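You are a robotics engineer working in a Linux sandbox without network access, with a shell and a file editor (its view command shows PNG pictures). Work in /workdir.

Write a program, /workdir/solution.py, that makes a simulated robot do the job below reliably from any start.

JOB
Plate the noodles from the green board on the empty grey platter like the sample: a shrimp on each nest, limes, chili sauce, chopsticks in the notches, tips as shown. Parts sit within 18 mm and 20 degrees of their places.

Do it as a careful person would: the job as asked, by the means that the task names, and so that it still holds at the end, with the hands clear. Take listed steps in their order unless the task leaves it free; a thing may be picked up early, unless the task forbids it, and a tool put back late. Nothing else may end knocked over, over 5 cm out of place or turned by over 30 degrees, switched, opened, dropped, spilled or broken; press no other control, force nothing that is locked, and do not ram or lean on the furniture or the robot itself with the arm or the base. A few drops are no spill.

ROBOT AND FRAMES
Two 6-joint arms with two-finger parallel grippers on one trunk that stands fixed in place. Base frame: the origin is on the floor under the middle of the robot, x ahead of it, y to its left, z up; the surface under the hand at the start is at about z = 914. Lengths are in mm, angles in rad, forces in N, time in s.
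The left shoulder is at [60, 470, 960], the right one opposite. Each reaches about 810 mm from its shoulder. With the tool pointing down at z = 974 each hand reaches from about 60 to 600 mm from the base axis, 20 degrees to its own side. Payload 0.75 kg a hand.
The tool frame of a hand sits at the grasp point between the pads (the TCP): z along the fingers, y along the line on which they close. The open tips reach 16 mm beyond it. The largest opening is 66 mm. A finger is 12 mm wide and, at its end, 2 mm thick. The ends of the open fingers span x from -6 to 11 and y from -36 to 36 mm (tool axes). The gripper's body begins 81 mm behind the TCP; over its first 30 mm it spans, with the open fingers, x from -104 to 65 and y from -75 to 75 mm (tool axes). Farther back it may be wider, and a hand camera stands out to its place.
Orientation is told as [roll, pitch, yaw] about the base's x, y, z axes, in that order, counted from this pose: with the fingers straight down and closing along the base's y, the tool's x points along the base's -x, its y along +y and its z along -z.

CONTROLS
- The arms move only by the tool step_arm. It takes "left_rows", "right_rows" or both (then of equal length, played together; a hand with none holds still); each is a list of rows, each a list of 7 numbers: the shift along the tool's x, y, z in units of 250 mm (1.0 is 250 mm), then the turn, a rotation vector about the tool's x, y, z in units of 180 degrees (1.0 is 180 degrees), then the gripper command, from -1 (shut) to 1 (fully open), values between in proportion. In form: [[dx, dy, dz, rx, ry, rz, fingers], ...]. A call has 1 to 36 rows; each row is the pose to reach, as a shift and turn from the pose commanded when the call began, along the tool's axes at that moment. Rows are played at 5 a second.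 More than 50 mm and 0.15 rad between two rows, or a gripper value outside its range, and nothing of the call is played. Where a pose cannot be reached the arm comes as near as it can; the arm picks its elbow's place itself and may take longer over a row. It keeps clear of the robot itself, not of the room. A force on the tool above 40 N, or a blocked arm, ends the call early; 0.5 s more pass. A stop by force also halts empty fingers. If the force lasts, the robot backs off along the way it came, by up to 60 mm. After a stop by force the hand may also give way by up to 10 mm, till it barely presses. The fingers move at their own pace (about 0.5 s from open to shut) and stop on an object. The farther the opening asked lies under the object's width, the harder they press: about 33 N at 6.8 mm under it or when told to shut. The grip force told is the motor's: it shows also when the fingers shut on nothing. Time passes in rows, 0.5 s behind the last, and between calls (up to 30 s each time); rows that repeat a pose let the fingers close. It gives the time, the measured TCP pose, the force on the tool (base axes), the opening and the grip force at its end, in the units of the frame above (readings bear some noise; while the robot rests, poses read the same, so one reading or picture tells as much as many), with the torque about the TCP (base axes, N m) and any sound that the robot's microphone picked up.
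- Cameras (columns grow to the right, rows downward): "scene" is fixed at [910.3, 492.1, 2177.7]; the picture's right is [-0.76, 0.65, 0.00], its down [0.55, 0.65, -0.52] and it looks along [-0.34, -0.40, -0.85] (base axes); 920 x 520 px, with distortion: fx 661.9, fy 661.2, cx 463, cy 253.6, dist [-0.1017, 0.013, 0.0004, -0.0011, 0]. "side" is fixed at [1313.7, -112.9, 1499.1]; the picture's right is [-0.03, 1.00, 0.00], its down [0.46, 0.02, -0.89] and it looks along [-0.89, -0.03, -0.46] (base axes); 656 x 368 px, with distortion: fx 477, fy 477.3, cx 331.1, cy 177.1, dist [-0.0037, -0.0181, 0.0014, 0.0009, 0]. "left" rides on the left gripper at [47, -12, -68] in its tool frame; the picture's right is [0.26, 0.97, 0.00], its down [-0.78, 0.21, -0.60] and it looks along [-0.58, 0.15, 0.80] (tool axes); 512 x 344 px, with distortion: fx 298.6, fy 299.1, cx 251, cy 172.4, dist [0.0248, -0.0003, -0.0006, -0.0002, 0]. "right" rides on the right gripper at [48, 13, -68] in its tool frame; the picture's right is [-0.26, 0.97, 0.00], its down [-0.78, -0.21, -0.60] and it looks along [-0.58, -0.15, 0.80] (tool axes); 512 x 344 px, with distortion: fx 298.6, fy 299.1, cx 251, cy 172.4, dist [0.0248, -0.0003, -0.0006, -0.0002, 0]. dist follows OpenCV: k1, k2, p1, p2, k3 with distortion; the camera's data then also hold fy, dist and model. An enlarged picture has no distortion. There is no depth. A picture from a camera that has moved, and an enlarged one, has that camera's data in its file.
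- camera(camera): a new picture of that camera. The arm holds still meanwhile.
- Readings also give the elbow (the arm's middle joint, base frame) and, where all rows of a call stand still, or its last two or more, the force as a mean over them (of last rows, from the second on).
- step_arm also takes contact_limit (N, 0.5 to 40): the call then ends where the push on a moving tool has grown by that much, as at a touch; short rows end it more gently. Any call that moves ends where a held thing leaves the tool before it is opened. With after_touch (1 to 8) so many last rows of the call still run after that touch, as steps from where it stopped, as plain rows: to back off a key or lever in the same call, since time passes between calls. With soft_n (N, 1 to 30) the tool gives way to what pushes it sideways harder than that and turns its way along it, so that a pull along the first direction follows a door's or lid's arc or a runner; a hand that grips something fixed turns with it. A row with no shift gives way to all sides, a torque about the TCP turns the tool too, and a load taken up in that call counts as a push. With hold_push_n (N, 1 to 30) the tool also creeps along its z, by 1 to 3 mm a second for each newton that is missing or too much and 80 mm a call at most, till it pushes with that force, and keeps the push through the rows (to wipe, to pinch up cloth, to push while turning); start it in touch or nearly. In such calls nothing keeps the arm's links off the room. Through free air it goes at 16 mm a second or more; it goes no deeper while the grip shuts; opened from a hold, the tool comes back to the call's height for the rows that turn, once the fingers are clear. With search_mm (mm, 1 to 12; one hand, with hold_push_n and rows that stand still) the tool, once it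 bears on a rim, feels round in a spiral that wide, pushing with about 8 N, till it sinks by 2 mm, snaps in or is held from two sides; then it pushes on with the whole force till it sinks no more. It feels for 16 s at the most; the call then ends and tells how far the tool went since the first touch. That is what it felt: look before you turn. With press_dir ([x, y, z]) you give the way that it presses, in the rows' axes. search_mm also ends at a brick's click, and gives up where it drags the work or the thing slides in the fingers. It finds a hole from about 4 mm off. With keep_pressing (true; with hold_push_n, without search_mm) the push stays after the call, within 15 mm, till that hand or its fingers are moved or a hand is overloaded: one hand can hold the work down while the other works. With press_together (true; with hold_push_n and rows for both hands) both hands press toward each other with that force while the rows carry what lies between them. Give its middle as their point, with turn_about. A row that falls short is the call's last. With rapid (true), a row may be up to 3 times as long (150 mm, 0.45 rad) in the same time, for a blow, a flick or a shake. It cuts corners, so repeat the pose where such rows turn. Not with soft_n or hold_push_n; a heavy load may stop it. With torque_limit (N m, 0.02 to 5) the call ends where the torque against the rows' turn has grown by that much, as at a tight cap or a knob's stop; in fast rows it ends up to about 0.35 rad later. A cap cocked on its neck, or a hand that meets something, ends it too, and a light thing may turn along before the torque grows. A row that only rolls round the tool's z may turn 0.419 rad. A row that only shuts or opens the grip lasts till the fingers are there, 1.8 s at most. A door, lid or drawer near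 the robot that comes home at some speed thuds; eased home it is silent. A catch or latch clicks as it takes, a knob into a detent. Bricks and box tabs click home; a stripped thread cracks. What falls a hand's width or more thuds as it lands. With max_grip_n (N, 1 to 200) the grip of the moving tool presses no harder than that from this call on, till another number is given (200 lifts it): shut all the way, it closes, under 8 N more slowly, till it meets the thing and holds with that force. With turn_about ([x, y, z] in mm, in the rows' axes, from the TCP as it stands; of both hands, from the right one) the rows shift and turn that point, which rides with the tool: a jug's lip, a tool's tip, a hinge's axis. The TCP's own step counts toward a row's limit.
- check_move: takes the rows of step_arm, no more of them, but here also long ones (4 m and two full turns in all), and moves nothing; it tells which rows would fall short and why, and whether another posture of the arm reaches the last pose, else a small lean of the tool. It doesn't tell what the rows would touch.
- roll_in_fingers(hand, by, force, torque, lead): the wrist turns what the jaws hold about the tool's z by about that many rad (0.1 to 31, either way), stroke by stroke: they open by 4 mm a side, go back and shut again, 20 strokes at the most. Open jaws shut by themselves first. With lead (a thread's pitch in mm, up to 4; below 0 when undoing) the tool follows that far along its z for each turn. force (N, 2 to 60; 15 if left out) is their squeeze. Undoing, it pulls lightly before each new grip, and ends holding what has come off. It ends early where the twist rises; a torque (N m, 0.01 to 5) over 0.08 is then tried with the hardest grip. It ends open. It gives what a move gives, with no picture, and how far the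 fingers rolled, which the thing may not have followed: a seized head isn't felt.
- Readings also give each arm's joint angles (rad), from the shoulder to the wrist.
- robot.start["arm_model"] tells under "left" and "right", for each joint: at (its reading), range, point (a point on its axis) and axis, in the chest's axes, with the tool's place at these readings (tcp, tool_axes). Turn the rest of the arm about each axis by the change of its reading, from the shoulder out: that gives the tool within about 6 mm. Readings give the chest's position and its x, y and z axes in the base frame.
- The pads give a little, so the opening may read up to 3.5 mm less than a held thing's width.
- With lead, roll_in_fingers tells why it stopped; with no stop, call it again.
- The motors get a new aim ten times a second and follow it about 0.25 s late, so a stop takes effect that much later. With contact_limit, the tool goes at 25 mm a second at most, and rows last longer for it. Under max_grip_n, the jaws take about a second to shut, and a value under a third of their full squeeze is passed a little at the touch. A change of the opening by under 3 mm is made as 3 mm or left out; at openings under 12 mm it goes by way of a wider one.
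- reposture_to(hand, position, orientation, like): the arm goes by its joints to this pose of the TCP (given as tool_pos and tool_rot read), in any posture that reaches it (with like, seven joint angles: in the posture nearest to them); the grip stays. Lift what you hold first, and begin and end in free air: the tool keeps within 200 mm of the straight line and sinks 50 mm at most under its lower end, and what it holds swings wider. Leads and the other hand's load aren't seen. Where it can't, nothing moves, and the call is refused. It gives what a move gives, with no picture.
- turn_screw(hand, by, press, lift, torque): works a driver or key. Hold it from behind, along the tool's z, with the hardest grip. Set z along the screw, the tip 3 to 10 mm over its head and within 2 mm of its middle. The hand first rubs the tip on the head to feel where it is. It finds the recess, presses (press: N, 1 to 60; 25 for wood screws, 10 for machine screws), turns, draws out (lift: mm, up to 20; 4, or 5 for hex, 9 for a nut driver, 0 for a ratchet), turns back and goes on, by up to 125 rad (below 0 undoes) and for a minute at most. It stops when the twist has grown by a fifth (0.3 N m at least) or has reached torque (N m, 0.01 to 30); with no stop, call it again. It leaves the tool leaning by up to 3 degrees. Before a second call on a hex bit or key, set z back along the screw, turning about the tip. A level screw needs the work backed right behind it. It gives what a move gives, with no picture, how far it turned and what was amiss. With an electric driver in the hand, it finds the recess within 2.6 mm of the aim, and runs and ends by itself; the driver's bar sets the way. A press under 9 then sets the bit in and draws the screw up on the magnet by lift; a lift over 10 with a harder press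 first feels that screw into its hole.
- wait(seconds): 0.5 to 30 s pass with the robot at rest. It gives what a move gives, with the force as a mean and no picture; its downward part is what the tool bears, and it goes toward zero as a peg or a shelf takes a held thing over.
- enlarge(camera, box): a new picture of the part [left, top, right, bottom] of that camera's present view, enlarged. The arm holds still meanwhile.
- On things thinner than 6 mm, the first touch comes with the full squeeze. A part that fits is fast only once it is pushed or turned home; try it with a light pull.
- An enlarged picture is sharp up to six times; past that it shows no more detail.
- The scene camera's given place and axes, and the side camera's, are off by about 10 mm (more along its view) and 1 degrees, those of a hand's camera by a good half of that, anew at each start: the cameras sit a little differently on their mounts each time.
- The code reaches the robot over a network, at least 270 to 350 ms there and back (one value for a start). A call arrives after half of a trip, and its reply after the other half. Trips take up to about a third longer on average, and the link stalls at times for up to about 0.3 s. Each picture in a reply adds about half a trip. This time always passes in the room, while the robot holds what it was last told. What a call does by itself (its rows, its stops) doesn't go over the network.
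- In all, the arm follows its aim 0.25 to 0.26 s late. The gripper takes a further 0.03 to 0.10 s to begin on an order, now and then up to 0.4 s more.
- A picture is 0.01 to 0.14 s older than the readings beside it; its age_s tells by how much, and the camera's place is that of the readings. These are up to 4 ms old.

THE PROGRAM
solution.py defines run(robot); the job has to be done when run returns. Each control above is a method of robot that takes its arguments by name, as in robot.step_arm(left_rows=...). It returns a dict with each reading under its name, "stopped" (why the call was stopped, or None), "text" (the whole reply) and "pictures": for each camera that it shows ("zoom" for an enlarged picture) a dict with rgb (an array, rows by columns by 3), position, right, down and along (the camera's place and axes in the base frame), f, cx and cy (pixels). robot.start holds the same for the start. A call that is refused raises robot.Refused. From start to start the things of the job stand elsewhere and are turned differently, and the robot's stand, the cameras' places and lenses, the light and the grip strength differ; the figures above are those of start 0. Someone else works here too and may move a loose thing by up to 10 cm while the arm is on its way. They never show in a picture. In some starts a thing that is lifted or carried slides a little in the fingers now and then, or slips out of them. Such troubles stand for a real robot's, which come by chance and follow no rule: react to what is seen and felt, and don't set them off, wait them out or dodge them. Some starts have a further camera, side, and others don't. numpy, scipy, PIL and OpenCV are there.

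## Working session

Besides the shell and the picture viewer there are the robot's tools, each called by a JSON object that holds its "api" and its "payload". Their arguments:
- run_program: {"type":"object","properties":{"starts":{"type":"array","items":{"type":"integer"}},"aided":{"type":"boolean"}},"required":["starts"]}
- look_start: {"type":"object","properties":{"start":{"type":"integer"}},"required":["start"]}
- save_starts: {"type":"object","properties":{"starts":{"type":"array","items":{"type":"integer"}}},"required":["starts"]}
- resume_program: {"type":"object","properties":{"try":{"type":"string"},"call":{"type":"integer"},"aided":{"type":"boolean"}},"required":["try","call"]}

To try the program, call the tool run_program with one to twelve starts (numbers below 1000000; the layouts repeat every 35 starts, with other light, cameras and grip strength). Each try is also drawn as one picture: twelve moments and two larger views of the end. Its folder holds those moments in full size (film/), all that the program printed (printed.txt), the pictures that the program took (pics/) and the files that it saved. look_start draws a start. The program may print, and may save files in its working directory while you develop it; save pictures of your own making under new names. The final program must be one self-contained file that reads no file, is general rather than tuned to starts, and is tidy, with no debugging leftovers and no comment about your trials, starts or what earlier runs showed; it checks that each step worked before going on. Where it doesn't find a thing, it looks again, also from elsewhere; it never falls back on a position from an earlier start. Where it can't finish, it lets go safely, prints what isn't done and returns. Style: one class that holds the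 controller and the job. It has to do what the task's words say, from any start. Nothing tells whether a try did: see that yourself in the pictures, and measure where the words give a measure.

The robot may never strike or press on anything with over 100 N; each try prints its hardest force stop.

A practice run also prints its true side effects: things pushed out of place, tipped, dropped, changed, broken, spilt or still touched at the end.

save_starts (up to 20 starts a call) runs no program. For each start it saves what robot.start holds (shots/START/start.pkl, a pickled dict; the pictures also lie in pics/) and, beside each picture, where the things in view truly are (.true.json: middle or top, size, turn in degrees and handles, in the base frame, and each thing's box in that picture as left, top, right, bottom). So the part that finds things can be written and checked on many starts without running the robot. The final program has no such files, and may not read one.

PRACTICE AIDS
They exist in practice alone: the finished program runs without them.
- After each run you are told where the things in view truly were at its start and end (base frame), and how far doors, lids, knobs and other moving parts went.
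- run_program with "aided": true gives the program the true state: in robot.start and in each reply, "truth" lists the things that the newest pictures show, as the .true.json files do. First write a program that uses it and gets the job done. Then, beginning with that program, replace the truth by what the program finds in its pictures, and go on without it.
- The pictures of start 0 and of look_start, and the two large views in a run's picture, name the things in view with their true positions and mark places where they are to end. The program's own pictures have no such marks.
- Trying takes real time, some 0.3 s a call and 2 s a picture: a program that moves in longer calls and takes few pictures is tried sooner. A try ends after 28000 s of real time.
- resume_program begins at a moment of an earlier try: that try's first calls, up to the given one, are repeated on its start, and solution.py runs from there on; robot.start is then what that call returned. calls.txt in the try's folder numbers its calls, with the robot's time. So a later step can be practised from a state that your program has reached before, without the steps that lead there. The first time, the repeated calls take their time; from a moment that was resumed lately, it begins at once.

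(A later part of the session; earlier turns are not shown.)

```bash
cd /workdir; cat src/a_base.py
```

```text
"""Plate noodle nests, shrimps, limes, chili sauce and chopsticks like the sample.

The outlines of the platter, the board and the fingers calibrate the cameras and the arms. Then the
program repeats one round until every place is filled: survey the counter, plan a grip for the next
part, check the part with the hand's camera, carry it over (by way of a free spot where one grip or
one arm does not do) and look at the result. Lengths are in mm and angles in rad.
"""
from itertools import product
from types import SimpleNamespace as Record

import cv2
import numpy as np
from scipy.linalg import null_space
from scipy.spatial import ConvexHull
from scipy.spatial.transform import Rotation

# ------------------------------------------------------------------------------------------ geometry
# Poses are 4 x 4 matrices. These helpers also take stacks of them.

X, Y, Z = np.eye(3)
DOWN = np.diag([-1.0, 1.0, -1.0])


def turn(vector):
    vector = np.asarray(vector, float)
    return Rotation.from_rotvec(vector.reshape(-1, 3)).as_matrix().reshape(*vector.shape, 3)


def about(axis, angle):
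    return turn(np.multiply.outer(angle, axis))


def pose(rotation=np.eye(3), position=np.zeros(3)):
    result = np.zeros(np.broadcast_shapes(np.shape(rotation)[:-2], np.shape(position)[:-1]) + (4, 4))
    result[..., :3, :3], result[..., :3, 3], result[..., 3, 3] = rotation, position, 1
    return result


def inverse(frame):
    back = frame[..., :3, :3].swapaxes(-1, -2)
    return pose(back, -(back @ frame[..., :3, 3:])[..., 0])


def transform(frame, points):
    return points @ frame[..., :3, :3].swapaxes(-1, -2) + frame[..., None, :3, 3]


def twist(step):
    """The pose that six numbers give: a shift and a rotation vector."""
    return pose(turn(step[..., 3:]), step[..., :3])


def difference(start, end):
    """The twist that leads from one pose to another, in the axes of the first."""
    change = inverse(start) @ end
    vectors = Rotation.from_matrix(change[..., :3, :3].reshape(-1, 3, 3)).as_rotvec()
    return np.concatenate([change[..., :3, 3], vectors.reshape(*change.shape[:-2], 3)], -1)


def shifted(frame, shift):
    return pose(frame[..., :3, :3], frame[..., :3, 3] + shift)


def heading(frame):
    return np.arctan2(frame[..., 1, 0] - frame[..., 0, 1], frame[..., 0, 0] + frame[..., 1, 1])


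def lean(frame):
    return np.arccos(np.clip(frame[..., 2, 2], -1, 1))


def wrapped(angle):
    return (angle + np.pi) % (2 * np.pi) - np.pi


def grid(*axes):
    return np.stack(np.meshgrid(*axes, indexing='ij'), -1).reshape(-1, len(axes)).astype(float)


def unit(vectors):
    return vectors / np.linalg.norm(vectors, axis=-1, keepdims=True)


def lookup(image, pixels, mode=cv2.INTER_LINEAR):
    """The image's values at an array of (column, row) pairs."""
    flat = np.atleast_2d(pixels.reshape(-1, *pixels.shape[-2:])).astype(np.float32)
    values = cv2.remap(image, flat, None, mode, borderMode=cv2.BORDER_REPLICATE)
    return values.reshape(pixels.shape[:-1] + image.shape[2:])


# ------------------------------------------------------------------------------------------ the arms

SIDE = {'left': -1, 'right': 1}
UPPER_ARM, FOREARM, HAND = np.array([60.0, 0.0, 300.0]), 300.0, 199.7
JOINT_RANGE = np.array([[-2.0, -1.7, 0.46, -2.0, 0.2, -2.9], [2.0, 1.15, 3.0, 2.0, 2.1, 2.9]])  # for grips
JOINT_STOPS = np.array([[-3.0, -1.78, 0.3, -3.0, 0.1, -3.02], [3.0, 1.2, 3.08, 3.0, 2.17, 3.02]])  # for the way there
STRETCH = 601.0  # farthest that the wrist is taken from the shoulder
JOINT_SCATTER = np.radians([0.08, 0.13, 0.22, 0.09, 0.2, 0.14])  # of the places at which the joints come to rest
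MIDDLE = pose(position=np.array([400, 0, 950]))  # errors of the commanded pose are twists about this point
AIM_SPREAD, AIM_DRIFT = (np.diag(np.repeat(deviations, 3) ** 2) for deviations in ((7, 0.02), (0.4, 1e-4)))


def shoulder(hand):
    return np.array([60.0, -470.0 * SIDE[hand], 960.0])


def tool_of(hand, joints):
    """Forward kinematics. All joints turn about +z or +y here, on both arms."""
    frame = pose(position=shoulder(hand))
    links = (0 * Z, 0 * Z, UPPER_ARM, FOREARM * Z, 0 * Z, 0 * Z)
    for k, (axis, link) in enumerate(zip((Z, Y, Y, Z, Y, Z), links)):
        frame = frame @ pose(about(axis, joints[..., k]), link)
    return frame @ pose(position=HAND * Z)


def wrist_of(hand, tool):
    return tool[..., :3, 3] - HAND * tool[..., :3, 2] - shoulder(hand)


def joints_of(hand, tool):
    """Inverse kinematics, elbow up."""
    wrist, upper = wrist_of(hand, tool), np.linalg.norm(UPPER_ARM)
    span = np.clip(np.linalg.norm(wrist, axis=-1), 20, upper + FOREARM - 0.01)
    bearing = np.arctan2(wrist[..., 1], wrist[..., 0])
    rise = np.arctan2(wrist[..., 2], np.hypot(wrist[..., 0], wrist[..., 1]))
    rise = rise + np.arccos((upper ** 2 + span ** 2 - FOREARM ** 2) / (2 * upper * span))
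    bend = np.arccos((span ** 2 - upper ** 2 - FOREARM ** 2) / (2 * upper * FOREARM))
    lift, pitch = np.arctan2(UPPER_ARM[2], UPPER_ARM[0]) - rise, np.pi / 2 - rise + bend
    rest = about(Y, -pitch) @ about(Z, -bearing) @ tool[..., :3, :3]
    return np.stack([bearing, lift, pitch - lift, np.arctan2(rest[..., 1, 2], rest[..., 0, 2]), lean(rest),
                     np.arctan2(rest[..., 2, 1], -rest[..., 2, 0])], -1)


def slack(hand, joints):
    """How far each joint sags under the arm's weight, and how far friction holds it off that place."""
    out = np.hypot(*wrist_of(hand, tool_of(hand, joints))[:2]) / 1000 - 0.5
    return (np.radians([0, 1.25 + 2.52 * out, 0.48, 0, 0.06, 0]),
            np.radians([0.14, max(0.83 + 1.81 * out, 0.2), 0.35, 0.11, 0.15, 0.15]))


def in_rows(hand, start, end):
    """The way between two sets of joint angles, in steps that are short enough for a row."""
    for count in range(1, 200):
        joints = np.linspace(start, end, count + 1)
        steps = difference(tool_of(hand, joints[:-1]), tool_of(hand, joints[1:]))
        if (np.linalg.norm(steps.reshape(-1, 2, 3), axis=2) < (47, 0.14)).all():
            break
    return joints[1:]


# ------------------------------------------------------------------------------------------ shapes


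def solid(pieces, spacing, part=lambda points, normals: np.zeros(len(points), int)):
    """A shape made of convex pieces, with evenly spread points on its surface, each in a part of it."""
    hulls, rng, samples = [ConvexHull(piece) for piece in pieces], np.random.default_rng(0), []
    for hull in hulls:
        corners = hull.points[hull.simplices]
        areas = np.linalg.norm(np.cross(corners[:, 1] - corners[:, 0], corners[:, 2] - corners[:, 0]), axis=1)
        faces = rng.choice(len(areas), int(20 * hull.area / spacing ** 2) + 1, p=areas / areas.sum())
        points = np.einsum('nk,nkd->nd', rng.dirichlet(np.ones(3), len(faces)), corners[faces])
        depth = np.min([(points @ other.equations[:, :3].T + other.equations[:, 3]).max(1) for other in hulls], 0)
        samples.append(np.c_[points, hull.equations[faces, :3]][depth > -0.1])
    samples = np.vstack(samples)
    cells = np.c_[np.round(samples[:, :3] / spacing), np.round(samples[:, 3:] * 0.75)]
    _, cell, counts = np.unique(cells, axis=0, return_inverse=True, return_counts=True)
    means = np.stack([np.bincount(cell.ravel(), column) for column in samples.T], 1) / counts[:, None]
    points, normals = means[counts > 2, :3], unit(means[counts > 2, 3:])
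    corners = np.vstack([hull.points[hull.vertices] for hull in hulls])
    corners = corners[np.unique(np.round(corners / spacing * 1.5), axis=0, return_index=True)[1]]
    return Record(pieces=pieces, planes=[hull.equations for hull in hulls], points=points, normals=normals,
                  areas=counts[counts > 2] * spacing ** 2 / 20, parts=part(points, normals),
                  skin=np.vstack([points, corners]))


def lathe(radii, heights):
    angles = np.linspace(0, 2 * np.pi, 28, endpoint=False)
    return np.vstack([np.c_[r * np.cos(angles), r * np.sin(angles), 0 * angles + z] for r, z in zip(radii, heights)])


def ball(x, y, z, radius):
    return lathe(radius * np.sin(np.linspace(0.2, 2.94, 8)), radius * np.cos(np.linspace(0.2, 2.94, 8)))[::2] + (x, y, z)


def lime_shape():
    """A 60 degree wedge that lies on a cut face, with its edge along x and its skin toward +y."""
    along, across = grid(np.linspace(0, np.pi, 17), np.linspace(0, np.pi / 3, 6)).T
    points = np.c_[27 * np.cos(along), 24.4 * np.sin(along) * np.cos(across), 24.4 * np.sin(along) * np.sin(across)]
    return solid([points - (0, 12.3, 10.4)], 3.5, lambda points, normals: (normals[:, 1] > 0.05).astype(int))


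def shrimp_shape():
    """A curl that is open toward -y, with its head at +x."""
    joints = [ball(*row) for row in ((15.5, 2.3, 1, 8), (9.6, 8.8, 1, 8.8), (1.3, 12, 1, 8.7), (-8.7, 9.8, 0.8, 7.7),
                                     (-14.2, 3.3, 0.5, 7.2), (-16, -4, 0.5, 5.5), (-14.2, -12.4, 0.5, 3.8))]
    tail = np.vstack([ball(-12.7, -14, 0.7, 4.7), ball(-11.4, -19.6, 0.7, 3.3), ball(-6.4, -12.2, 1, 2.4)])
    return solid([np.vstack(pair) for pair in zip(joints, joints[1:])] + [tail], 3.5,
                 lambda points, normals: (points[:, 1] < -11).astype(int))


def stick_shape():
    """A square chopstick along y, with its bare tip at +y."""
    lengths = np.linspace(-110, 110, 23)
    halves = np.interp(lengths, (-110, 60, 110), (4.1, 3.3, 2.4))
    return solid([np.vstack([grid((-h, h), (y,), (-h, h)) for y, h in zip(lengths, halves)])], 4,
                 lambda points, normals: (points[:, 1] > 60).astype(int))


def board_shape():
    rounding = ball(0, 0, 0, 3.5)
    return solid([np.vstack([rounding + corner for corner in grid((-167, 167), (-121.7, 121.7), (3.5, 6.5))])], 40)


COUNTER = 914.0
FINGER = np.vstack([grid((-2.1, 7.8), (0, 1.8), (16,)), grid((-25, 24), (6.3,), (-48,)), grid((-13, 20.6), (29.8,), (-48,))])
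FINGERS = {side: solid([FINGER * (1, side, 1)], 5) for side in (1, -1)}
TRAYS = {'platter': solid([grid((-160.2, 160.2), (-85, 85), (16.8, 17))], 40), 'board': board_shape()}
TRAY_SIZE = {'platter': (320, 170), 'board': (340, 250)}
PLATTER_FLOOR, PLATTER_RIM, BOARD_TOP, NOTCHES = 6.0, 18.0, 10.0, (108.0, 134.0)

# Each kind of part: its number, its shape about its middle, half its height, whether it is round, and for
# each part of its surface how well each colour speaks for it.
KINDS = {
    'nest': Record(count=3, half=15, round=True, looks=[{'nest': 1, 'shrimp': 0.35, 'flesh': 0.3}],
                   shape=solid([lathe((24.3, 27.9, 28.7, 28.3, 26, 23.9), (-15, -11, -4, 4, 11, 15))], 5)),
    'shrimp': Record(count=3, half=7, round=False, shape=shrimp_shape(),
                     looks=[{'shrimp': 1, 'red': 0.5, 'nest': 0.15}, {'red': 2, 'shrimp': 0.2}]),
    'lime': Record(count=2, half=10.4, round=False, shape=lime_shape(),
                   looks=[{'flesh': 1, 'skin': 0.5}, {'skin': 1, 'flesh': 0.55}]),
    'dish': Record(count=1, half=11, round=True, looks=[{'blue': 1, 'red': 0.3}, {'red': 1, 'blue': 0.8}],
                   shape=solid([lathe((20.6, 24.8, 25.6, 26.5), (-11, -8, -1, 11))], 5,
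                               lambda points, normals: (normals[:, 2] > 0.9).astype(int))),
    'stick': Record(count=2, half=4, round=False, shape=stick_shape(),
                    looks=[{'red': 1, 'shrimp': 0.2}, {'shrimp': 0.9, 'nest': 0.7, 'counter': 0.4}]),
}
for _name, _kind in KINDS.items():
    _kind.play = np.array([5, 5, 0, 0.05, 0, 0.04] if _name == 'stick' else [5, 5, 0, 0.25, 0.25, 0.3])
    _kind.doubt = np.array([2, 3, 2, 0.025, 0.005, 0.025] if _name == 'stick' else [2, 2, 2, 0.09, 0.09, 0.09])

# ------------------------------------------------------------------------------------------ pictures

# A pixel's features are log(R/G), log(G/B) and log(G), all relative to the counter's, and the log of its
# texture. Each colour is a sum of Gaussians: weight, means, deviations, correlation of the first two.
COLOURS = (
    ('counter', 2.28, (0.00, 0.00, 0.00, -4.46), (0.013, 0.026, 0.10, 0.32), 0.56),
    ('counter', 0.69, (-0.01, -0.05, -0.01, -3.91), (0.035, 0.076, 0.21, 0.72), 0.91),
    ('counter', 0.80, (0.07, 0.05, -0.35, -4.10), (0.060, 0.080, 0.35, 0.50), 0.60),
    ('board', 1.97, (-0.40, -0.16, -0.54, -3.86), (0.031, 0.031, 0.16, 0.47), 0.00),
    ('board', 0.30, (-0.38, -0.14, -0.90, -3.50), (0.070, 0.060, 0.30, 0.70), 0.00),
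    ('platter', 1.43, (-0.19, -0.38, -0.20, -4.31), (0.011, 0.021, 0.14, 0.35), 0.31),
    ('platter', 0.57, (-0.18, -0.36, -0.49, -3.33), (0.020, 0.044, 0.27, 0.70), 0.71),
    ('robot', 0.99, (-0.08, -0.21, -1.52, -3.36), (0.047, 0.082, 0.27, 0.62), 0.75),
    ('nest', 0.72, (0.02, 0.31, -0.07, -2.59), (0.038, 0.136, 0.19, 0.52), 0.70),
    ('nest', 0.27, (0.00, 0.33, -0.35, -1.75), (0.100, 0.200, 0.31, 0.47), 0.50),
    ('shrimp', 0.53, (0.07, 0.12, 0.05, -2.14), (0.053, 0.073, 0.17, 0.52), 0.70),
    ('shrimp', 0.46, (0.18, 0.20, -0.46, -1.45), (0.120, 0.137, 0.32, 0.42), 0.71),
    ('skin', 0.50, (-0.57, 0.72, -0.36, -2.38), (0.071, 0.190, 0.23, 0.66), -0.37),
    ('flesh', 0.50, (-0.27, 0.29, -0.03, -2.69), (0.064, 0.179, 0.22, 0.94), -0.07),
    ('blue', 0.22, (-0.31, -0.48, -0.50, -1.17), (0.096, 0.090, 0.27, 0.47), 0.39),
    ('blue', 0.28, (-0.57, -0.48, -0.73, -2.49), (0.156, 0.062, 0.21, 0.80), 0.49),
    ('red', 0.71, (0.50, -0.11, -0.68, -1.46), (0.185, 0.166, 0.29, 0.76), 0.41),
    ('red', 0.29, (0.81, -0.15, -1.41, -0.88), (0.163, 0.089, 0.36, 0.59), 0.34),
)
SURFACES = {'counter': (0, 0, 0), 'board': (-0.40, -0.16, -0.52), 'platter': (-0.19, -0.38, -0.22)}
NEUTRAL = 0.4  # evidence that speaks neither for a part nor against it


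def rays_of(view, pixels):
    return np.concatenate([(pixels - view.centre) / view.f, np.ones_like(pixels[..., :1])], -1)


def project(view, points):
    """Pixels of points that are given in the camera's frame."""
    return points[..., :2] / np.maximum(points[..., 2:], 1e-3) * view.f + view.centre


def white_balance(features, white):
    """The counter's colour: the offset that best explains these pixels as counter, board or platter."""
    offsets = features[:, None, :3] - np.array(list(SURFACES.values()))
    for width in (0.12, 0.08, 0.05, 0.04, 0.03, 0.03):
        weights = np.exp(-0.5 * (((offsets - white) / (width, width, 0.3)) ** 2).sum(-1))
        white = (np.einsum('nk,nkc->c', weights, offsets) + 5 * white) / (weights.sum() + 5)
    return white


def develop(picture, white):
    """A picture without distortion, with its features and the chance of each colour at each pixel."""
    rgb, f, centre = picture['rgb'], picture['f'], np.array([picture['cx'], picture['cy']])
    height, width = rgb.shape[:2]
    lens, ideal = ([[f, 0, centre[0]], [0, fy, centre[1]], [0, 0, 1]] for fy in (picture.get('fy', f), f))
    source = cv2.initUndistortRectifyMap(np.array(lens), np.array(picture.get('dist', [0.0] * 5)), None,
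                                         np.array(ideal), (width, height), cv2.CV_32FC2)[0]
    axes = Rotation.from_matrix(np.array([picture[name] for name in ('right', 'down', 'along')]).T).as_matrix()
    view = Record(f=f, centre=centre, told=pose(axes, picture['position']),
                  hidden=((source < 2) | (source > (width - 3, height - 3))).any(-1))
    logs = np.log(cv2.GaussianBlur(lookup(rgb.astype(np.float32), source), (0, 0), 0.9) + 6)
    colour = np.dstack([logs[..., 0] - logs[..., 1], logs[..., 1] - logs[..., 2], logs[..., 1]])
    rays = rays_of(view, np.indices((width, height)).T.astype(np.float32)) @ axes.T
    depth = (view.told[2, 3] - COUNTER - 10) / np.maximum(-rays[..., 2], 0.1)
    spots = view.told[:2, 3] + rays[::8, ::8, :2] * depth[::8, ::8, None]
    view.white = white_balance(colour[::8, ::8][(np.abs(spots - (450, 150)) < (170, 650)).all(-1)], white)
    colour -= view.white.astype(np.float32)
    slope = sum(gain * cv2.Sobel(colour[..., k], -1, d, 1 - d, scale=1 / 8) ** 2
                for k, gain in ((0, 9), (2, 1)) for d in (0, 1))
    texture = np.log(cv2.medianBlur(np.sqrt(slope), 5) * np.sqrt(f / depth).astype(np.float32) + 0.004)
    channels, view.chance = [*cv2.split(colour), texture], {}
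    for name, weight, means, deviations, link in COLOURS:
        a, b, light, rough = ((channel - m) / d for channel, m, d in zip(channels, means, deviations))
        distance = (a - link * b) ** 2 / (1 - link ** 2) + b * b + light * light + rough * rough
        peak = float(weight / np.prod(deviations) / np.sqrt(1 - link ** 2))
        view.chance[name] = view.chance.get(name, 0) + peak * np.exp(-0.5 * np.minimum(distance, 80))
    total = sum(view.chance.values()) + 0.003
    view.chance = {name: density / total for name, density in view.chance.items()}
    view.colour = colour * np.array([1, 1, 0.5], np.float32)
    return view


def silhouette(view, shape, placed, margin=0):
    """The pixels that a shape covers; placed is its pose in the camera's frame."""
    mask = np.zeros(view.hidden.shape, np.uint8)
    for piece in shape.pieces:
        points = transform(placed, piece)
        if (points[:, 2] > 8).sum() > 2:
            hull = cv2.convexHull(np.round(8 * project(view, points[points[:, 2] > 8])).astype(np.int32))
            cv2.fillConvexPoly(mask, hull, 1, shift=3)
            if margin:
                cv2.polylines(mask, [hull], True, 1, 2 * margin, shift=3)
    return mask > 0


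def outline(view, shape, placed, hidden, spacing):
    """Points along the visible outline of a shape, in its own frame, and their outward normals in the picture."""
    eye, points, normals = inverse(placed)[:3, 3], [], []
    for piece, planes in zip(shape.pieces, shape.planes):
        axis, rays = -planes[np.argmax(planes @ np.append(eye, 1)), :3], piece - eye
        flat = rays @ null_space([axis]) / np.maximum(rays @ axis, 1e-3)[:, None]
        corners = piece[cv2.convexHull(flat.astype(np.float32), returnPoints=False)[:, 0]]
        sides = np.roll(corners, -1, 0) - corners
        across = np.cross(sides, unit(corners + sides / 2 - eye))
        ends = np.append(0, np.cumsum(np.linalg.norm(across, axis=1)))
        side, share = np.divmod(np.interp(np.arange(spacing / 2, ends[-1], spacing), ends, np.arange(len(ends))), 1)
        side = side.astype(int)
        points.append(corners[side] + share[:, None] * sides[side])
        normals.append(across[side] * np.sign((across[side] * (points[-1] - piece.mean(0))).sum(1))[:, None])
    points, normals = np.vstack(points), unit(np.vstack(normals) @ placed[:2, :3].T)
    seen = transform(placed, points)
    if len(shape.pieces) > 1:
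        hidden = hidden | silhouette(view, shape, placed)
    covered = lookup(hidden.view(np.uint8), project(view, seen) + 2 * normals, cv2.INTER_NEAREST)
    keep = (seen[:, 2] > 10) & (covered == 0)
    return points[keep], normals[keep]


def find_edges(view, evidence, pixels, normals, reach, band):
    """Along each normal, the offset to the colour step where the evidence ends, and how clear that is (0 to 1)."""
    offsets = np.arange(-reach - band - 2, reach + band + 3)
    lines, at = pixels[:, None] + offsets[:, None] * normals[:, None], np.arange(band + 2, len(offsets) - band - 2)
    colour, sums = lookup(view.colour, lines), np.cumsum(lookup(evidence, lines), 1)
    step = np.linalg.norm(colour[:, at + 1] + colour[:, at + 2] - colour[:, at - 1] - colour[:, at - 2], axis=2) / 2
    ending = (sums[:, at - 2] - sums[:, at - 2 - band] - sums[:, at + 1 + band] + sums[:, at + 1]) / band
    peak = np.pad((step[:, 1:-1] >= step[:, :-2]) & (step[:, 1:-1] > step[:, 2:]), ((0, 0), (1, 1)))
    peak &= lookup(view.hidden.view(np.uint8), lines[:, at], cv2.INTER_NEAREST) == 0
    clear = peak * np.minimum(step / 0.15, 1) * np.clip(1.5 * ending, 0.1, 1)
    best = ((clear + 0.2 * peak * step) * np.exp(-(offsets[at] / reach) ** 2)).argmax(1).clip(1, len(at) - 2)
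    before, top, after = (step[np.arange(len(best)), best + k] for k in (-1, 0, 1))
    fine = np.clip(0.5 * (before - after) / np.minimum(before - 2 * top + after, -1e-6), -1, 1)
    return offsets[at][best] + fine, clear[np.arange(len(best)), best]


def fit_outlines(sights, mean, spread, reaches):
    """Update a Gaussian estimate so that shapes lie on their outlines in pictures. Gives its new mean and covariance.

    A sight has a view, a shape, its evidence picture, a mask of what hides it, a spacing, and place: the shape's
    pose in the camera's frame for a state. It gets share: how much of its outline was found (nan if none is in view).
    """
    state, prior = mean.copy(), np.linalg.inv(spread)
    slopes = [difference(sight.place(mean), sight.place(mean + 1e-5 * np.eye(len(mean)))) / 1e-5 for sight in sights]
    for reach in reaches:
        information, pull = prior.copy(), prior @ (mean - state)
        for sight, slope in zip(sights, slopes):
            view, placed, sight.share = sight.view, sight.place(state), np.nan
            points, normals = outline(view, sight.shape, placed, sight.hidden, sight.spacing)
            if len(points) < 8:
                continue
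            seen = transform(placed, points)
            scale = view.f / seen[:, 2]
            pixel_reach = int(np.clip(reach * np.median(scale), 3, 90))
            offsets, clear = find_edges(view, sight.evidence, project(view, seen), normals, pixel_reach,
                                        int(np.clip(2 * np.median(scale), 2, 6)))
            push = np.c_[normals, -(normals * seen[:, :2]).sum(1) / seen[:, 2]] @ placed[:3, :3] * scale[:, None]
            jacobian = np.c_[push, np.cross(points, push)] @ slope.T
            noise = max(pixel_reach / 3, 0.9)
            weights = clear / (1 + (offsets / noise) ** 2)
            sight.share = np.mean(weights > 0.25)
            sight.debug = points, normals, offsets / scale, clear
            weights = weights / noise ** 2 / max(3, len(points) / 25)
            information += jacobian.T @ (weights[:, None] * jacobian)
            pull += jacobian.T @ (weights * offsets)
        state += np.linalg.solve(information, pull)
    return state, np.linalg.inv(information)


def evidence_for(view, kind, hidden):
    """One picture for each part of the kind's surface."""
    layers = np.dstack([sum(gain * view.chance[name] for name, gain in look.items()) for look in KINDS[kind].looks])
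    layers[hidden] = NEUTRAL
    return layers


def agreement(view, kind, evidence, placed):
    """For poses in the camera's frame: the area (square pixels) that speaks for the part, and its whole area."""
    shape = KINDS[kind].shape
    seen = transform(placed.astype(np.float32), shape.points.astype(np.float32))
    facing = -np.einsum('...d,...d', seen, shape.normals @ placed[..., :3, :3].swapaxes(-1, -2))
    areas = np.maximum(facing, 0) * shape.areas * view.f ** 2 / np.maximum(seen[..., 2], 50) ** 3
    found = lookup(evidence, project(view, seen))[..., np.arange(len(shape.parts)), shape.parts]
    return (areas * (found - NEUTRAL)).sum(-1), areas.sum(-1)


def climb(judge, starts, spread, rounds, rng):
    """Random search from each start. judge gives corrected poses and their values."""
    best, top = judge(starts)
    for k in range(rounds):
        steps = rng.normal(size=(len(best), 40, 6)) * rng.uniform(0, 1.4, (len(best), 40, 6)) * spread * 0.78 ** k
        tried, values = judge(pose(best[:, None, :3, :3] @ turn(steps[..., 3:]), best[:, None, :3, 3] + steps[..., :3]))
        rows, winners = np.arange(len(best)), values.argmax(1)
        better = values[rows, winners] > top
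        best[better], top[better] = tried[rows, winners][better], values[rows, winners][better]
    return best[top.argmax()], top.max()


# ------------------------------------------------------------------------------------------ the counter from above

MAP_ORIGIN, MAP_SIZE = np.array([220.0, -480.0]), (500, 1180)  # one pixel is one mm
SURROUNDINGS = 120.0  # height allowed for the sample, the stove and what else stands round the work


def relief(name):
    """Heights of a tray over the counter, in a picture about its middle with two pixels to the mm."""
    u, v = np.meshgrid(np.arange(-360, 361) / 2, np.arange(-270, 271) / 2)
    length, width = TRAY_SIZE[name]
    if name == 'board':
        rests = (np.abs(np.abs(u + 40) - 65) < 6) & (np.abs(v + 73) < 37)
        heights = np.where(rests, BOARD_TOP + 14, BOARD_TOP)
    else:
        notch = np.clip(PLATTER_RIM + 2 * (np.abs(u[..., None] - NOTCHES).min(-1) - 6.5), PLATTER_RIM - 4, PLATTER_RIM)
        heights = np.where((np.abs(u) < length / 2 - 6) & (np.abs(v) < width / 2 - 6), PLATTER_FLOOR, notch)
    return np.where((np.abs(u) <= length / 2) & (np.abs(v) <= width / 2), heights, 0).astype(np.float32)


RELIEFS = {name: relief(name) for name in TRAYS}


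def height_at(heights, points):
    return lookup(heights, points[..., :2] - MAP_ORIGIN, cv2.INTER_NEAREST)


def lowered(shape, poses, heights):
    """The poses moved up or down until the shape just touches the ground."""
    points = transform(poses, shape.skin)
    return shifted(poses, (height_at(heights, points) - points[..., 2]).max(-1)[..., None] * Z)


def with_things(heights, things, margin=0):
    """The height map with these things standing on it, each wider by a margin."""
    pieces = [transform(thing.pose, piece) for thing in things for piece in KINDS[thing.kind].shape.pieces]
    tops = np.zeros_like(heights)
    for points in sorted(pieces, key=lambda points: points[:, 2].max()):
        hull, top = cv2.convexHull(np.round(points[:, :2] - MAP_ORIGIN).astype(np.int32)), float(points[:, 2].max())
        cv2.polylines(cv2.fillConvexPoly(tops, hull, top), [hull], True, top, max(2 * margin, 1))
    return np.maximum(heights, tops)


def grown(heights, margin):
    """The height map with all that stands out made wider by a margin."""
    square = cv2.dilate(heights, np.ones((margin // 2 * 2 + 1,) * 2, np.uint8))
    return cv2.dilate(square, cv2.getStructuringElement(cv2.MORPH_CROSS, (3, 3)), iterations=margin - margin // 2)


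def from_above(view, image, height, step):
    """A picture laid on the map at a height (one number, or a map with that step)."""
    spots = grid(np.arange(0, MAP_SIZE[1], step), np.arange(0, MAP_SIZE[0], step))[:, ::-1] + MAP_ORIGIN
    spots = spots.reshape(-1, len(range(0, MAP_SIZE[0], step)), 2)
    points = np.dstack([spots, np.broadcast_to(height, spots.shape[:2])])
    return lookup(image, project(view, transform(inverse(view.pose), points))), spots
```

```bash
cd /workdir; cat src/a_grip.py; cat src/b_see.py
```

```text
# ------------------------------------------------------------------------------------------ grips and places

OPEN, TIP = 66.0, np.array([2.85, 0.0, 16.0])
FLOOR_GAP = 1.2  # the fingers as modelled touch a surface from this far


def finger_points():
    """Points on the finger on the +y side, with y counted from the face of its tip."""
    sections = []
    for back in (0, 3, 6, 10, 14, 19, 25, 32, 40, 50, 64, 78):
        low, high, inner, outer = (np.interp(back, (0, 64), ends) for ends in ((-2.1, -25), (7.8, 25), (0, 6.3), (1.8, 30)))
        sections.append(grid(np.linspace(low, high, 3), (inner, outer), (16 - back,)))
    return np.vstack(sections)


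FINGER_POINTS = finger_points()
BODY_POINTS = np.vstack([grid((-25, 0, 25), np.linspace(-75, 75, 9), (-76, -100)), grid((45, 65), (-27, -9, 9, 27), (-76, -105)),
                         grid(np.linspace(-120, -40, 5), (-22, 0, 22), (-97, -140))])


def fingers_at(tools, openings, points=FINGER_POINTS):
    """The points of both fingers for stacks of tool poses and openings."""
    aside = tools[..., None, :3, 1] * np.asarray(openings)[..., None, None] / 2
    return np.concatenate([transform(tools, points * (1, side, 1)) + side * aside for side in (1, -1)], -2)


def grip_table(kind, *groups):
    """The ways to hold a part, as tool poses in its frame, from groups of sites, tilts and variants.

    A site is the point between the pads, the bearing of the closing line from y, the width there and a cost. The
    tool tilts about the closing line. A variant is how far the tips reach past the site, how high they stay over
    the part's underside at least, how far the closing line sways from level, and a cost. Angles are in degrees.
    The variants of one grip make a family.
    """
    families = [(*site, flip, tilt, variants) for sites, tilts, variants in groups
                for site, flip, tilt in product(sites, (0, 180), tilts)]
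    rows = np.array([(*family[:-1], *variant, k) for k, family in enumerate(families) for variant in family[-1]])
    bearing, width, site_cost, flip, tilt, depth, least, sway, variant_cost, family = rows[:, 3:].T
    axes = about(Z, np.radians(bearing)) @ about(X, np.radians(sway)) @ about(Y, np.radians(tilt))
    tools = pose(axes @ DOWN @ about(Z, np.radians(flip)), rows[:, :3]) @ pose(position=np.outer(depth, Z) - TIP)
    shape, openings = KINDS[kind].shape, np.minimum(width + 12, OPEN)
    height = fingers_at(tools, openings)[..., 2].min(1) - shape.skin[:, 2].min()
    tools = shifted(tools, np.outer(np.maximum(least - height, 0), Z))
    points = fingers_at(tools, openings, FINGER_POINTS[:42])
    gaps = np.min([(points @ planes[:, :3].T + planes[:, 3]).max(-1) for planes in shape.planes], (0, 2))
    table = dict(tools=tools, widths=width, openings=openings, costs=site_cost + variant_cost, families=family,
                 clears_floor=np.maximum(height, least) > FLOOR_GAP)
    return Record(**{name: column[gaps > 1.5] for name, column in table.items()})


def turn_table(axis, degrees, cost):
    """Turns that a part may be given; cost is that of the largest."""
    angles = np.radians(degrees)
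    return Record(poses=pose(about(axis, angles)), costs=cost * (angles / max(np.abs(angles).max(), 1e-9)) ** 2)


TILTS = range(-48, 49, 8)
GRIPS = {
    'nest': grip_table('nest', ([(0, 0, -2, 0, 57, 0)], TILTS, [(7, 3, 0, 0), (3, 3, 0, 0.6)])),
    'dish': grip_table('dish', ([(0, 0, 1, 0, 51.5, 0)], TILTS, [(7, 3, 0, 0), (3, 3, 0, 0.6)])),
    # A wedge holds only when it is taken at its very bottom: across, with the finger at its skin a little lower
    # than the other, or from end to end, close to its edge.
    'lime': grip_table('lime', ([(0, 1, -15, 0, 21.5, 0)], TILTS,
                                [(0, 1.3, -7, 0), (0, -2, -12, 0.6), (0, 3, -6, 2.5), (0, 5, -5, 4.5)]),
                       *(([(0, y, -15, 90, 52, 3)], tilts, [(0, 1.3, 0, 0), (0, -2, 0, 0.3), (0, 3.5, 0, 1.5)])
                         for y, tilts in ((1.5, TILTS[:3]), (-1.3, TILTS[3:9]), (-4.5, TILTS[9:11]), (-7, TILTS[11:])))),
    'shrimp': grip_table('shrimp', ([(1, 2.8, 1, 88, 44, 0), (1, -0.6, 1, 101, 44, 0.1), (3.5, 6, 1, 73, 41, 0.5),
                                     (-1.7, 3.2, 1, 117, 43, 0.3), (0.7, -3.2, 1, 143, 47, 1.5)], TILTS,
                                    [(5, 2.5, 0, 0), (3, 4, 0, 0.3), (5, 2.5, -6, 0.5), (5, 2.5, 6, 0.5)]),
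                         ([(1.3, 12, 1, 0, 18, 2.5)], TILTS, [(3, 4, 0, 0)])),
    'stick': grip_table('stick', ([(0, y, 0, 90, 7.4, cost) for y, cost in ((-10, 0), (-35, 0.5), (15, 0.5), (-55, 1.5))],
                                  TILTS, [(5, -9, 0, 0), (2, -9, 0, 0.2), (2, 1.3, 0, 0.5)])),
}
GRIP_FORCE = {'nest': 4, 'shrimp': 4.5, 'lime': 9, 'dish': 12, 'stick': 25}
NO_TURN, ANY_TURN = turn_table(Z, [0], 0), turn_table(Z, range(-180, 180, 12), 0)
LEEWAY = {'nest': ANY_TURN, 'dish': ANY_TURN, 'shrimp': turn_table(Z, (-7, 0, 7), 0.6), 'lime': turn_table(Z, (-7, 0, 7), 0.6),
          'stick': turn_table(Y, range(-30, 31, 10), 1.5)}

# The sample, in the platter's frame (x toward the notches), in the order of the task: kind, x, y and turn in degrees.
SAMPLE = (*(('nest', x, 35.5, 0) for x in (31, -42.5, -116)), *(('shrimp', x, 36.5, 20) for x in (31, -42.5, -116)),
          ('lime', -40.5, -42, 0), ('lime', -112.5, -42, 0), ('dish', 40, -41, 0), *(('stick', x, -3.5, 0) for x in NOTCHES))


# The calibration is one vector. Each entry: its prior deviations.
CALIBRATION = {
    'scene': (12, 12, 20, 0.018, 0.018, 0.018),
    'platter': (25, 25, 0.08), 'board': (25, 25, 0.08),
    **{(hand, 'joints'): (0.012, 0.004, 0.005, 0.045, 0.035, 0.05) for hand in SIDE},
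    **{(hand, 'base'): (5, 4, 1) for hand in SIDE},
    **{(hand, 'tool'): (0.8, 0.5, 0.5) for hand in SIDE},
    **{(hand, 'eye'): (4, 4, 7, 0.006, 0.006, 0.006) for hand in SIDE},
    **{(camera, 'shake'): (0.4, 0.4, 0.4, 0.002, 0.002, 0.002) for camera in ('scene', *SIDE)},
}
SLOT = {name: slice(end - len(CALIBRATION[name]), end)
        for name, end in zip(CALIBRATION, np.cumsum([len(entry) for entry in CALIBRATION.values()]))}
RELAY_COST = 2.0


class Plater:
    """The controller and the job."""

    def __init__(self, robot):
        self.robot, self.readings, self.rng = robot, robot.start, np.random.default_rng(0)
        self.spread = np.diag(np.concatenate(list(CALIBRATION.values())) ** 2.0)
        self.state = np.zeros(len(self.spread))
        self.white = {camera: np.array([0.2, 0.35, 5.0]) for camera in ('scene', *SIDE)}
        self.mount = {hand: inverse(self.read_tool(hand)) @ develop(robot.start['pictures'][hand], self.white[hand]).told
                      for hand in SIDE}
        self.scene_mount = develop(robot.start['pictures']['scene'], self.white['scene']).told
        self.aim = {hand: joints_of(hand, self.read_tool(hand)) for hand in SIDE}
        self.grip, self.aim_spread = dict.fromkeys(SIDE, 1.0), dict.fromkeys(SIDE, AIM_SPREAD)
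        self.things, self.held, self.failed_grips, self.notch_vote = [], None, [], 0.0
        self.map_ground()

    # -------------------------------------------------------------------------------------- where things are

    def read_tool(self, hand):
        axes = Rotation.from_euler('xyz', self.readings[hand + '_tool_rot']).as_matrix() @ DOWN
        return pose(axes, self.readings[hand + '_tool_pos'])

    def true_tool(self, hand, joints, state):
        tool = tool_of(hand, joints + state[..., SLOT[hand, 'joints']]) @ self.flange(hand, state)
        return shifted(tool, state[..., SLOT[hand, 'base']])

    @staticmethod
    def flange(hand, state):
        return pose(position=state[..., SLOT[hand, 'tool']]) @ twist(state[..., SLOT[hand, 'shake']])

    def tool(self, hand):
        """Where the tool truly is."""
        return self.true_tool(hand, joints_of(hand, self.read_tool(hand)), self.state)

    def joints_for(self, hand, tool):
        """The joint readings at which the tool is truly at this pose."""
        tool = shifted(tool, -self.state[SLOT[hand, 'base']]) @ inverse(self.flange(hand, self.state))
        return joints_of(hand, tool) - self.state[SLOT[hand, 'joints']]

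    def eye(self, hand, state):
        return self.mount[hand] @ twist(state[..., SLOT[hand, 'eye']])

    def camera(self, view, state):
        if view.name == 'scene':
            return view.told @ twist(state[..., SLOT['scene']] + state[..., SLOT['scene', 'shake']])
        joints = joints_of(view.name, view.told @ inverse(self.mount[view.name]))
        return self.true_tool(view.name, joints, state) @ self.eye(view.name, state)

    def tray(self, name, state=None):
        place = (self.state if state is None else state)[..., SLOT[name]]
        return pose(about(Z, place[..., 2]), place * (1, 1, 0) + COUNTER * Z)

    def nearest_tray(self, thing):
        return min(TRAYS, key=lambda name: (np.abs((inverse(self.tray(name)) @ thing.pose)[:2, 3]) - np.array(TRAY_SIZE[name]) / 2).max())

    def forget(self, name, value=0.0):
        slot = SLOT[name]
        self.state[slot], self.spread[slot], self.spread[:, slot] = value, 0, 0
        self.spread[slot, slot] = np.diag(np.square(CALIBRATION[name]))

    def map_ground(self):
        self.ground = np.full(MAP_SIZE[::-1], COUNTER, np.float32)
        for name, heights in RELIEFS.items():
            back = 2 * (inverse(self.tray(name)) @ pose(position=np.append(MAP_ORIGIN, 0)))[:2, [0, 1, 3]]
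            back[:, 2] += np.array(heights.shape[::-1]) // 2
            laid = cv2.warpAffine(heights, back, MAP_SIZE, flags=cv2.INTER_NEAREST | cv2.WARP_INVERSE_MAP)
            self.ground = np.maximum(self.ground, COUNTER + laid)
        self.wider_ground = {margin: grown(self.ground, margin) for margin in (2, 6, 14)}
        x, y = np.meshgrid(*(np.arange(size) + origin for size, origin in zip(MAP_SIZE, MAP_ORIGIN)))
        foreign = (x > 700) | (y < self.tray('platter')[1, 3] - 175) | (y > self.tray('board')[1, 3] + 290)
        self.wider_ground[14][foreign] = COUNTER + SURROUNDINGS

    def support(self, kind):
        """The height map that a part of this kind can lie on."""
        return with_things(self.ground, [thing for thing in self.things if kind == 'shrimp' and thing.kind == 'nest'])

    # -------------------------------------------------------------------------------------- seeing

    def picture(self, camera, points=None):
        """A new view; of the scene camera enlarged so that it just shows these points."""
        if points is None:
            picture = self.robot.camera(camera=camera)['pictures'][camera]
        else:
            lens = self.robot.start['pictures'][camera]
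            seen = transform(inverse(self.scene_mount @ twist(self.state[SLOT['scene']])), points)
            flat = seen[:, :2] / seen[:, 2:]
            pixels = flat * (1 + lens['dist'][0] * (flat ** 2).sum(1, keepdims=True)) * lens['f'] + (lens['cx'], lens['cy'])
            whole = np.array(lens['rgb'].shape[1::-1])
            size = whole * np.clip((np.ptp(pixels, axis=0) / whole).max(), 1 / 6, 1)
            corner = np.clip((pixels.min(0) + pixels.max(0) - size) / 2, 0, whole - size)
            picture = self.robot.enlarge(camera=camera, box=[int(v) for v in (*corner, *(corner + size))])['pictures']['zoom']
        view = develop(picture, self.white[camera])
        view.name, self.white[camera] = camera, view.white
        self.forget((camera, 'shake'))
        view.pose, view.frame = self.camera(view, self.state), view.hidden
        if camera in SIDE:
            view.opening = self.readings[camera + '_gripper_width']
            self.hide_fingers(view)
        return view

    def finger_sights(self, view):
        return [Record(view=view, shape=shape, evidence=view.chance['robot'], hidden=view.frame, spacing=1,
                       place=lambda state, y=side * view.opening / 2: inverse(self.eye(view.name, state)) @ pose(position=y * Y))
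                for side, shape in FINGERS.items()]

    def hide_fingers(self, view):
        view.hidden = view.frame.copy()
        for sight in self.finger_sights(view):
            view.hidden |= silhouette(view, sight.shape, sight.place(self.state), 4)

    def fit_fingers(self, view, reaches):
        """Find the place of a hand's camera on the hand."""
        view.hidden, sights = view.frame, self.finger_sights(view)
        state, spread = fit_outlines(sights, self.state, self.spread, reaches)
        found = all(sight.share > 0.5 for sight in sights)
        if found:
            self.state, self.spread = state, spread
        self.hide_fingers(view)
        return found

    def find_tray(self, view, name):
        """Find a tray anew, as a rectangle of its colour and size. The sample's platter shows less of the colour."""
        chance, spots = from_above(view, view.chance[name] * ~view.hidden, COUNTER + 12, 4)
        chance[spots[..., 0] < 250] = 0
        old, offsets = self.state[SLOT[name]].copy(), grid(*[np.arange(-240, 241, 4)] * 2)[:, ::-1]
        near = np.linalg.norm(spots - old[:2], axis=-1) < 150 if old.any() else spots[..., 0] < 620
        found = []
        for angle in old[2] + np.radians(np.arange(-90, 90, 2)):
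            out = (np.abs(offsets @ about(Z, angle)[:2, :2]) - np.array(TRAY_SIZE[name]) / 2).max(1).reshape(121, 121)
            inside, border, ring = out < 0, (out < 0) & (out > -20), (out > 4) & (out < 24)
            template = (inside / inside.sum() + border / border.sum()) / 2 - ring / ring.sum()
            score = cv2.filter2D(chance, -1, template, borderType=cv2.BORDER_CONSTANT)[near]
            found.append((score.max(), (*spots[near][score.argmax()], angle)))
        score, place = max(found)
        self.score = score
        if score > 0.35:
            riders = [thing for thing in self.things if self.nearest_tray(thing) == name]
            before = self.tray(name)
            self.forget(name, place)
            for thing in riders:
                thing.pose = self.tray(name) @ inverse(before) @ thing.pose
            self.map_ground()
        return score > 0.35

    def cover(self, view, things, margin=3):
        hidden = view.hidden.copy()
        for thing in things:
            hidden |= silhouette(view, KINDS[thing.kind].shape, inverse(view.pose) @ thing.pose, margin)
        return hidden

    def tray_sights(self, view):
        """The platter is seen by the top of its rim, the board together with its dark sides."""
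        hidden = self.cover(view, self.things + [self.held] * bool(self.held))
        evidence = {name: np.exp(-((view.colour[..., :2] - np.float32(SURFACES[name][:2])) ** 2).sum(-1) / 0.013)
                    for name in TRAYS}
        evidence['board'] = np.clip(-5 * view.colour[..., 2] - 1.75, evidence['board'], 1)
        return [Record(name=name, view=view, shape=shape, hidden=hidden, spacing=4, evidence=evidence[name],
                       place=lambda state, name=name: inverse(self.camera(view, state)) @ self.tray(name, state))
                for name, shape in TRAYS.items()]

    def fit_trays(self, views, reaches):
        """Refine the calibration on the trays' outlines. Gives the sights that do not match."""
        sights = [sight for view in views for sight in self.tray_sights(view)]
        state, spread = fit_outlines(sights, self.state, self.spread, reaches)
        wrong = [sight for sight in sights if sight.share < 0.4]
        self.sights = sights
        if wrong:
            state, spread = fit_outlines([sight for sight in sights if sight.share >= 0.4], self.state, self.spread, reaches)
        for thing in self.things:
            nearest = self.nearest_tray(thing)
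            thing.pose = self.tray(nearest, state) @ inverse(self.tray(nearest)) @ thing.pose
        self.state, self.spread = state, spread
        for view in views:
            view.pose = self.camera(view, state)
        self.map_ground()
        return wrong

    def orient_board(self, view):
        """Turn the board's frame so that its rests lie under the red chopsticks."""
        strip = grid(np.arange(-130, 20, 2), np.arange(-105, -40), (BOARD_TOP + 18,))
        placed = inverse(view.pose) @ self.tray('board')
        here, opposite = (lookup(view.chance['red'], project(view, transform(placed, strip * (k, k, 1)))).sum() for k in (1, -1))
        if opposite > here:
            self.state[SLOT['board']][2] += np.pi
            self.map_ground()

    def weigh_notches(self, view):
        """Add to the vote on which end of the platter has the notches: there the rim's brightness varies."""
        rims = np.array([grid(end * np.arange(96, 147), side * np.array([80.5, 82, 83.5]), (17,))
                         for end in (1, -1) for side in (1, -1)])
        pixels = project(view, transform(inverse(view.pose) @ self.tray('platter'), rims))
        if not lookup(self.cover(view, self.things).view(np.uint8), pixels, cv2.INTER_NEAREST).any():
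            light = lookup(view.colour, pixels)[..., 2].reshape(2, 2, -1, 3)
            variation = np.abs(light[:, :, 3:] - light[:, :, :-3]).mean((1, 2, 3))
            self.notch_vote += np.log(variation[0] / variation[1])

    def judge(self, view, kind, hidden, near):
        """A function that lays poses of a part down and tells how well they match the picture."""
        evidence, heights, back = evidence_for(view, kind, hidden), self.support(kind), inverse(view.pose)
        area = agreement(view, kind, evidence, back @ near)[1].mean() * (1 - NEUTRAL)

        def judge(poses):
            poses = lowered(KINDS[kind].shape, poses, heights)
            rise = poses[..., 2, 3] - near[..., 2, 3].mean()
            return poses, agreement(view, kind, evidence, back @ poses)[0] / area - 0.015 * rise
        return judge

    def quality(self, view, thing, hidden):
        """The share of a thing that is in view, and how well that share matches (1 is best)."""
        placed = inverse(view.pose) @ thing.pose
        evidence = evidence_for(view, thing.kind, hidden)
        match, area = agreement(view, thing.kind, evidence, placed)
        evidence[~hidden] = NEUTRAL + 1
        visible = agreement(view, thing.kind, evidence, placed)[0]
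        return visible / area, match / max(visible, 1e-6) / (1 - NEUTRAL)

    def seat(self, thing):
        """Lay a thing level on its support where it cannot be leaning, or hardly is. Gives whether it lies level."""
        shape, heights = KINDS[thing.kind].shape, self.support(thing.kind)
        level = lowered(shape, pose(about(Z, heading(thing.pose)), thing.pose[:3, 3]), heights)
        even = np.ptp(height_at(heights, transform(level, shape.skin * (1.1, 1.1, 1)))) < 1
        offset = np.abs((transform(level, shape.skin) - transform(thing.pose, shape.skin))[:, 2]).max()
        if offset < (12 if even else 4):
            thing.pose = level
        return thing.pose is level

    def polish(self, view, thing, hidden):
        """Fit a thing's outline."""
        level = thing is not self.held and self.seat(thing)
        kind, placed = KINDS[thing.kind], inverse(view.pose) @ thing.pose
        evidence = np.minimum(evidence_for(view, thing.kind, view.frame).max(-1), 1)
        sight = Record(view=view, shape=kind.shape, evidence=evidence, hidden=hidden, spacing=2,
                       place=lambda step: placed @ twist(step))
        doubt = kind.doubt * ((1, 1, 0.2, 0.2, 0.2, 1) if level else 1)
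        step = fit_outlines([sight], np.zeros(6), np.diag(doubt ** 2), (3, 3, 2, 2, 1.5, 1.2))[0]
        thing.edge = sight.share
        if sight.share > 0.35:
            thing.pose = thing.pose @ twist(step)
            if level:
                self.seat(thing)

    def in_front(self, view, thing):
        distance = [np.linalg.norm(other.pose[:3, 3] - view.pose[:3, 3]) - 2 * other.pose[2, 3]
                    for other in (thing, *self.things)]
        nearer = [other for other, d in zip(self.things, distance[1:]) if d < distance[0] and other is not thing]
        return nearer + [self.held] * bool(self.held)

    def track(self, view, focus):
        """Refine the things that this view shows well, and the one in focus. Drop those that are no longer there."""
        for thing in list(self.things):
            hidden = self.cover(view, self.in_front(view, thing))
            visible, match = self.quality(view, thing, hidden)
            needed = 0.3 if view.name == 'scene' or thing is focus else 0.85
            if visible < needed or np.linalg.norm(thing.pose[:3, 3] - view.pose[:3, 3]) > view.f / 0.8:
                continue
            judge = self.judge(view, thing.kind, hidden, thing.pose)
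            moved = Record(kind=thing.kind, pose=climb(judge, thing.pose[None], KINDS[thing.kind].play * 0.6, 7, self.rng)[0])
            new_visible, new_match = self.quality(view, moved, hidden)
            if new_match * new_visible > match * visible + 0.08:
                thing.pose, match = moved.pose, new_match
            thing.match = match
            if match < (0.25 if thing.kind == 'nest' else 0.5):
                self.things = [other for other in self.things if other is not thing]
            else:
                self.polish(view, thing, hidden)

    def detect(self, view):
        """Look for the parts that are not known yet."""
        for name, kind in KINDS.items():
            for attempt in range(kind.count + 2):
                if sum(thing.kind == name for thing in self.things + [self.held] * bool(self.held)) == kind.count:
                    break
                others = [thing for thing in self.things if not (name == 'shrimp' and thing.kind == 'nest')]
                hidden = self.cover(view, others + [self.held] * bool(self.held), 1)
                if attempt == 0:
                    guesses = self.guesses(view, name, hidden)
                starts = next(guesses, None)
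                if starts is None:
                    break
                judge = self.judge(view, name, hidden, starts)
                found = climb(judge, starts, kind.play, 12, self.rng)[0]
                thing = Record(kind=name, pose=found)
                visible, thing.match = self.quality(view, thing, hidden)
                if visible > 0.5 and thing.match > 0.7:
                    self.polish(view, thing, self.cover(view, self.in_front(view, thing)))
                    self.things.append(thing)

    def guesses(self, view, name, hidden):
        """Yield groups of starting poses, one for each likely place of a part, from its outline as seen from above."""
        kind, heights = KINDS[name], self.support(name)[::2, ::2]
        evidence = evidence_for(view, name, hidden)[..., 0] * ~hidden
        if name == 'shrimp':
            evidence += view.chance['red'] * ~hidden
        elif name != 'stick':
            evidence = evidence_for(view, name, hidden).max(-1) * ~hidden
        above, spots = from_above(view, evidence, heights + kind.half, 2)
        above[self.out_of_bounds(spots)] = 0
        above[np.linalg.norm(spots - view.pose[:2, 3], axis=-1) > view.f / 0.6] = 0
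        angles, size = np.linspace(0, 2 * np.pi, 90 if name == 'stick' else 1, endpoint=False), 57 if name == 'stick' else 16
        responses = []
        for angle in angles:
            points = kind.shape.points[kind.shape.parts == 0] if name == 'stick' else kind.shape.points
            template = np.zeros((2 * size + 1,) * 2, np.float32)
            hull = cv2.convexHull(np.round((points @ about(Z, angle).T)[:, :2] / 2 + size).astype(np.int32))
            cv2.fillConvexPoly(template, hull, 1)
            responses.append(cv2.filter2D(above, -1, template / template.sum(), borderType=cv2.BORDER_CONSTANT))
        response, angle_at = np.max(responses, 0), angles[np.argmax(responses, 0)]
        while response.max() > 0.3:
            at = np.unravel_index(response.argmax(), response.shape)
            spot, angle = np.append(spots[at], heights[at] + kind.half), angle_at[at]
            local = (spots - spots[at]) @ about(Z, angle)[:2, :2]
            response[np.linalg.norm(local / ((12, 130) if name == 'stick' else 36), axis=-1) < 1] = 0
            if name == 'stick':
                yield pose(about(Z, np.array([angle, angle + np.pi])), spot - np.outer((0, 50), about(Z, angle)[:, 1]))
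            else:
                yield pose(about(Z, np.linspace(0, 2 * np.pi, 2 if kind.round else 8, endpoint=False)), spot)

    def out_of_bounds(self, spots):
        """Spots that belong to the sample, the stove or the robot."""
        platter = np.abs(transform(inverse(self.tray('platter')), np.dstack([spots, spots[..., :1]]))[..., :2])
        beyond = spots[..., 1] < self.tray('platter')[1, 3] - 130
        return (spots[..., 0] < 262) | (spots[..., 0] > 690) | beyond & (platter > (175, 100)).any(-1)

    def observe(self, view, focus=None):
        """Learn all that a view shows. Gives the names of the trays that are not where they were."""
        for name in TRAYS:
            self.spread[SLOT[name], SLOT[name]] += np.diag(np.square([0.4, 0.4, 0.002]))
        moved = [sight.name for sight in self.fit_trays([view], (4, 3, 2, 1.5))]
        if not moved or view.name != 'scene':
            self.track(view, focus)
            self.detect(view)
        return moved
```

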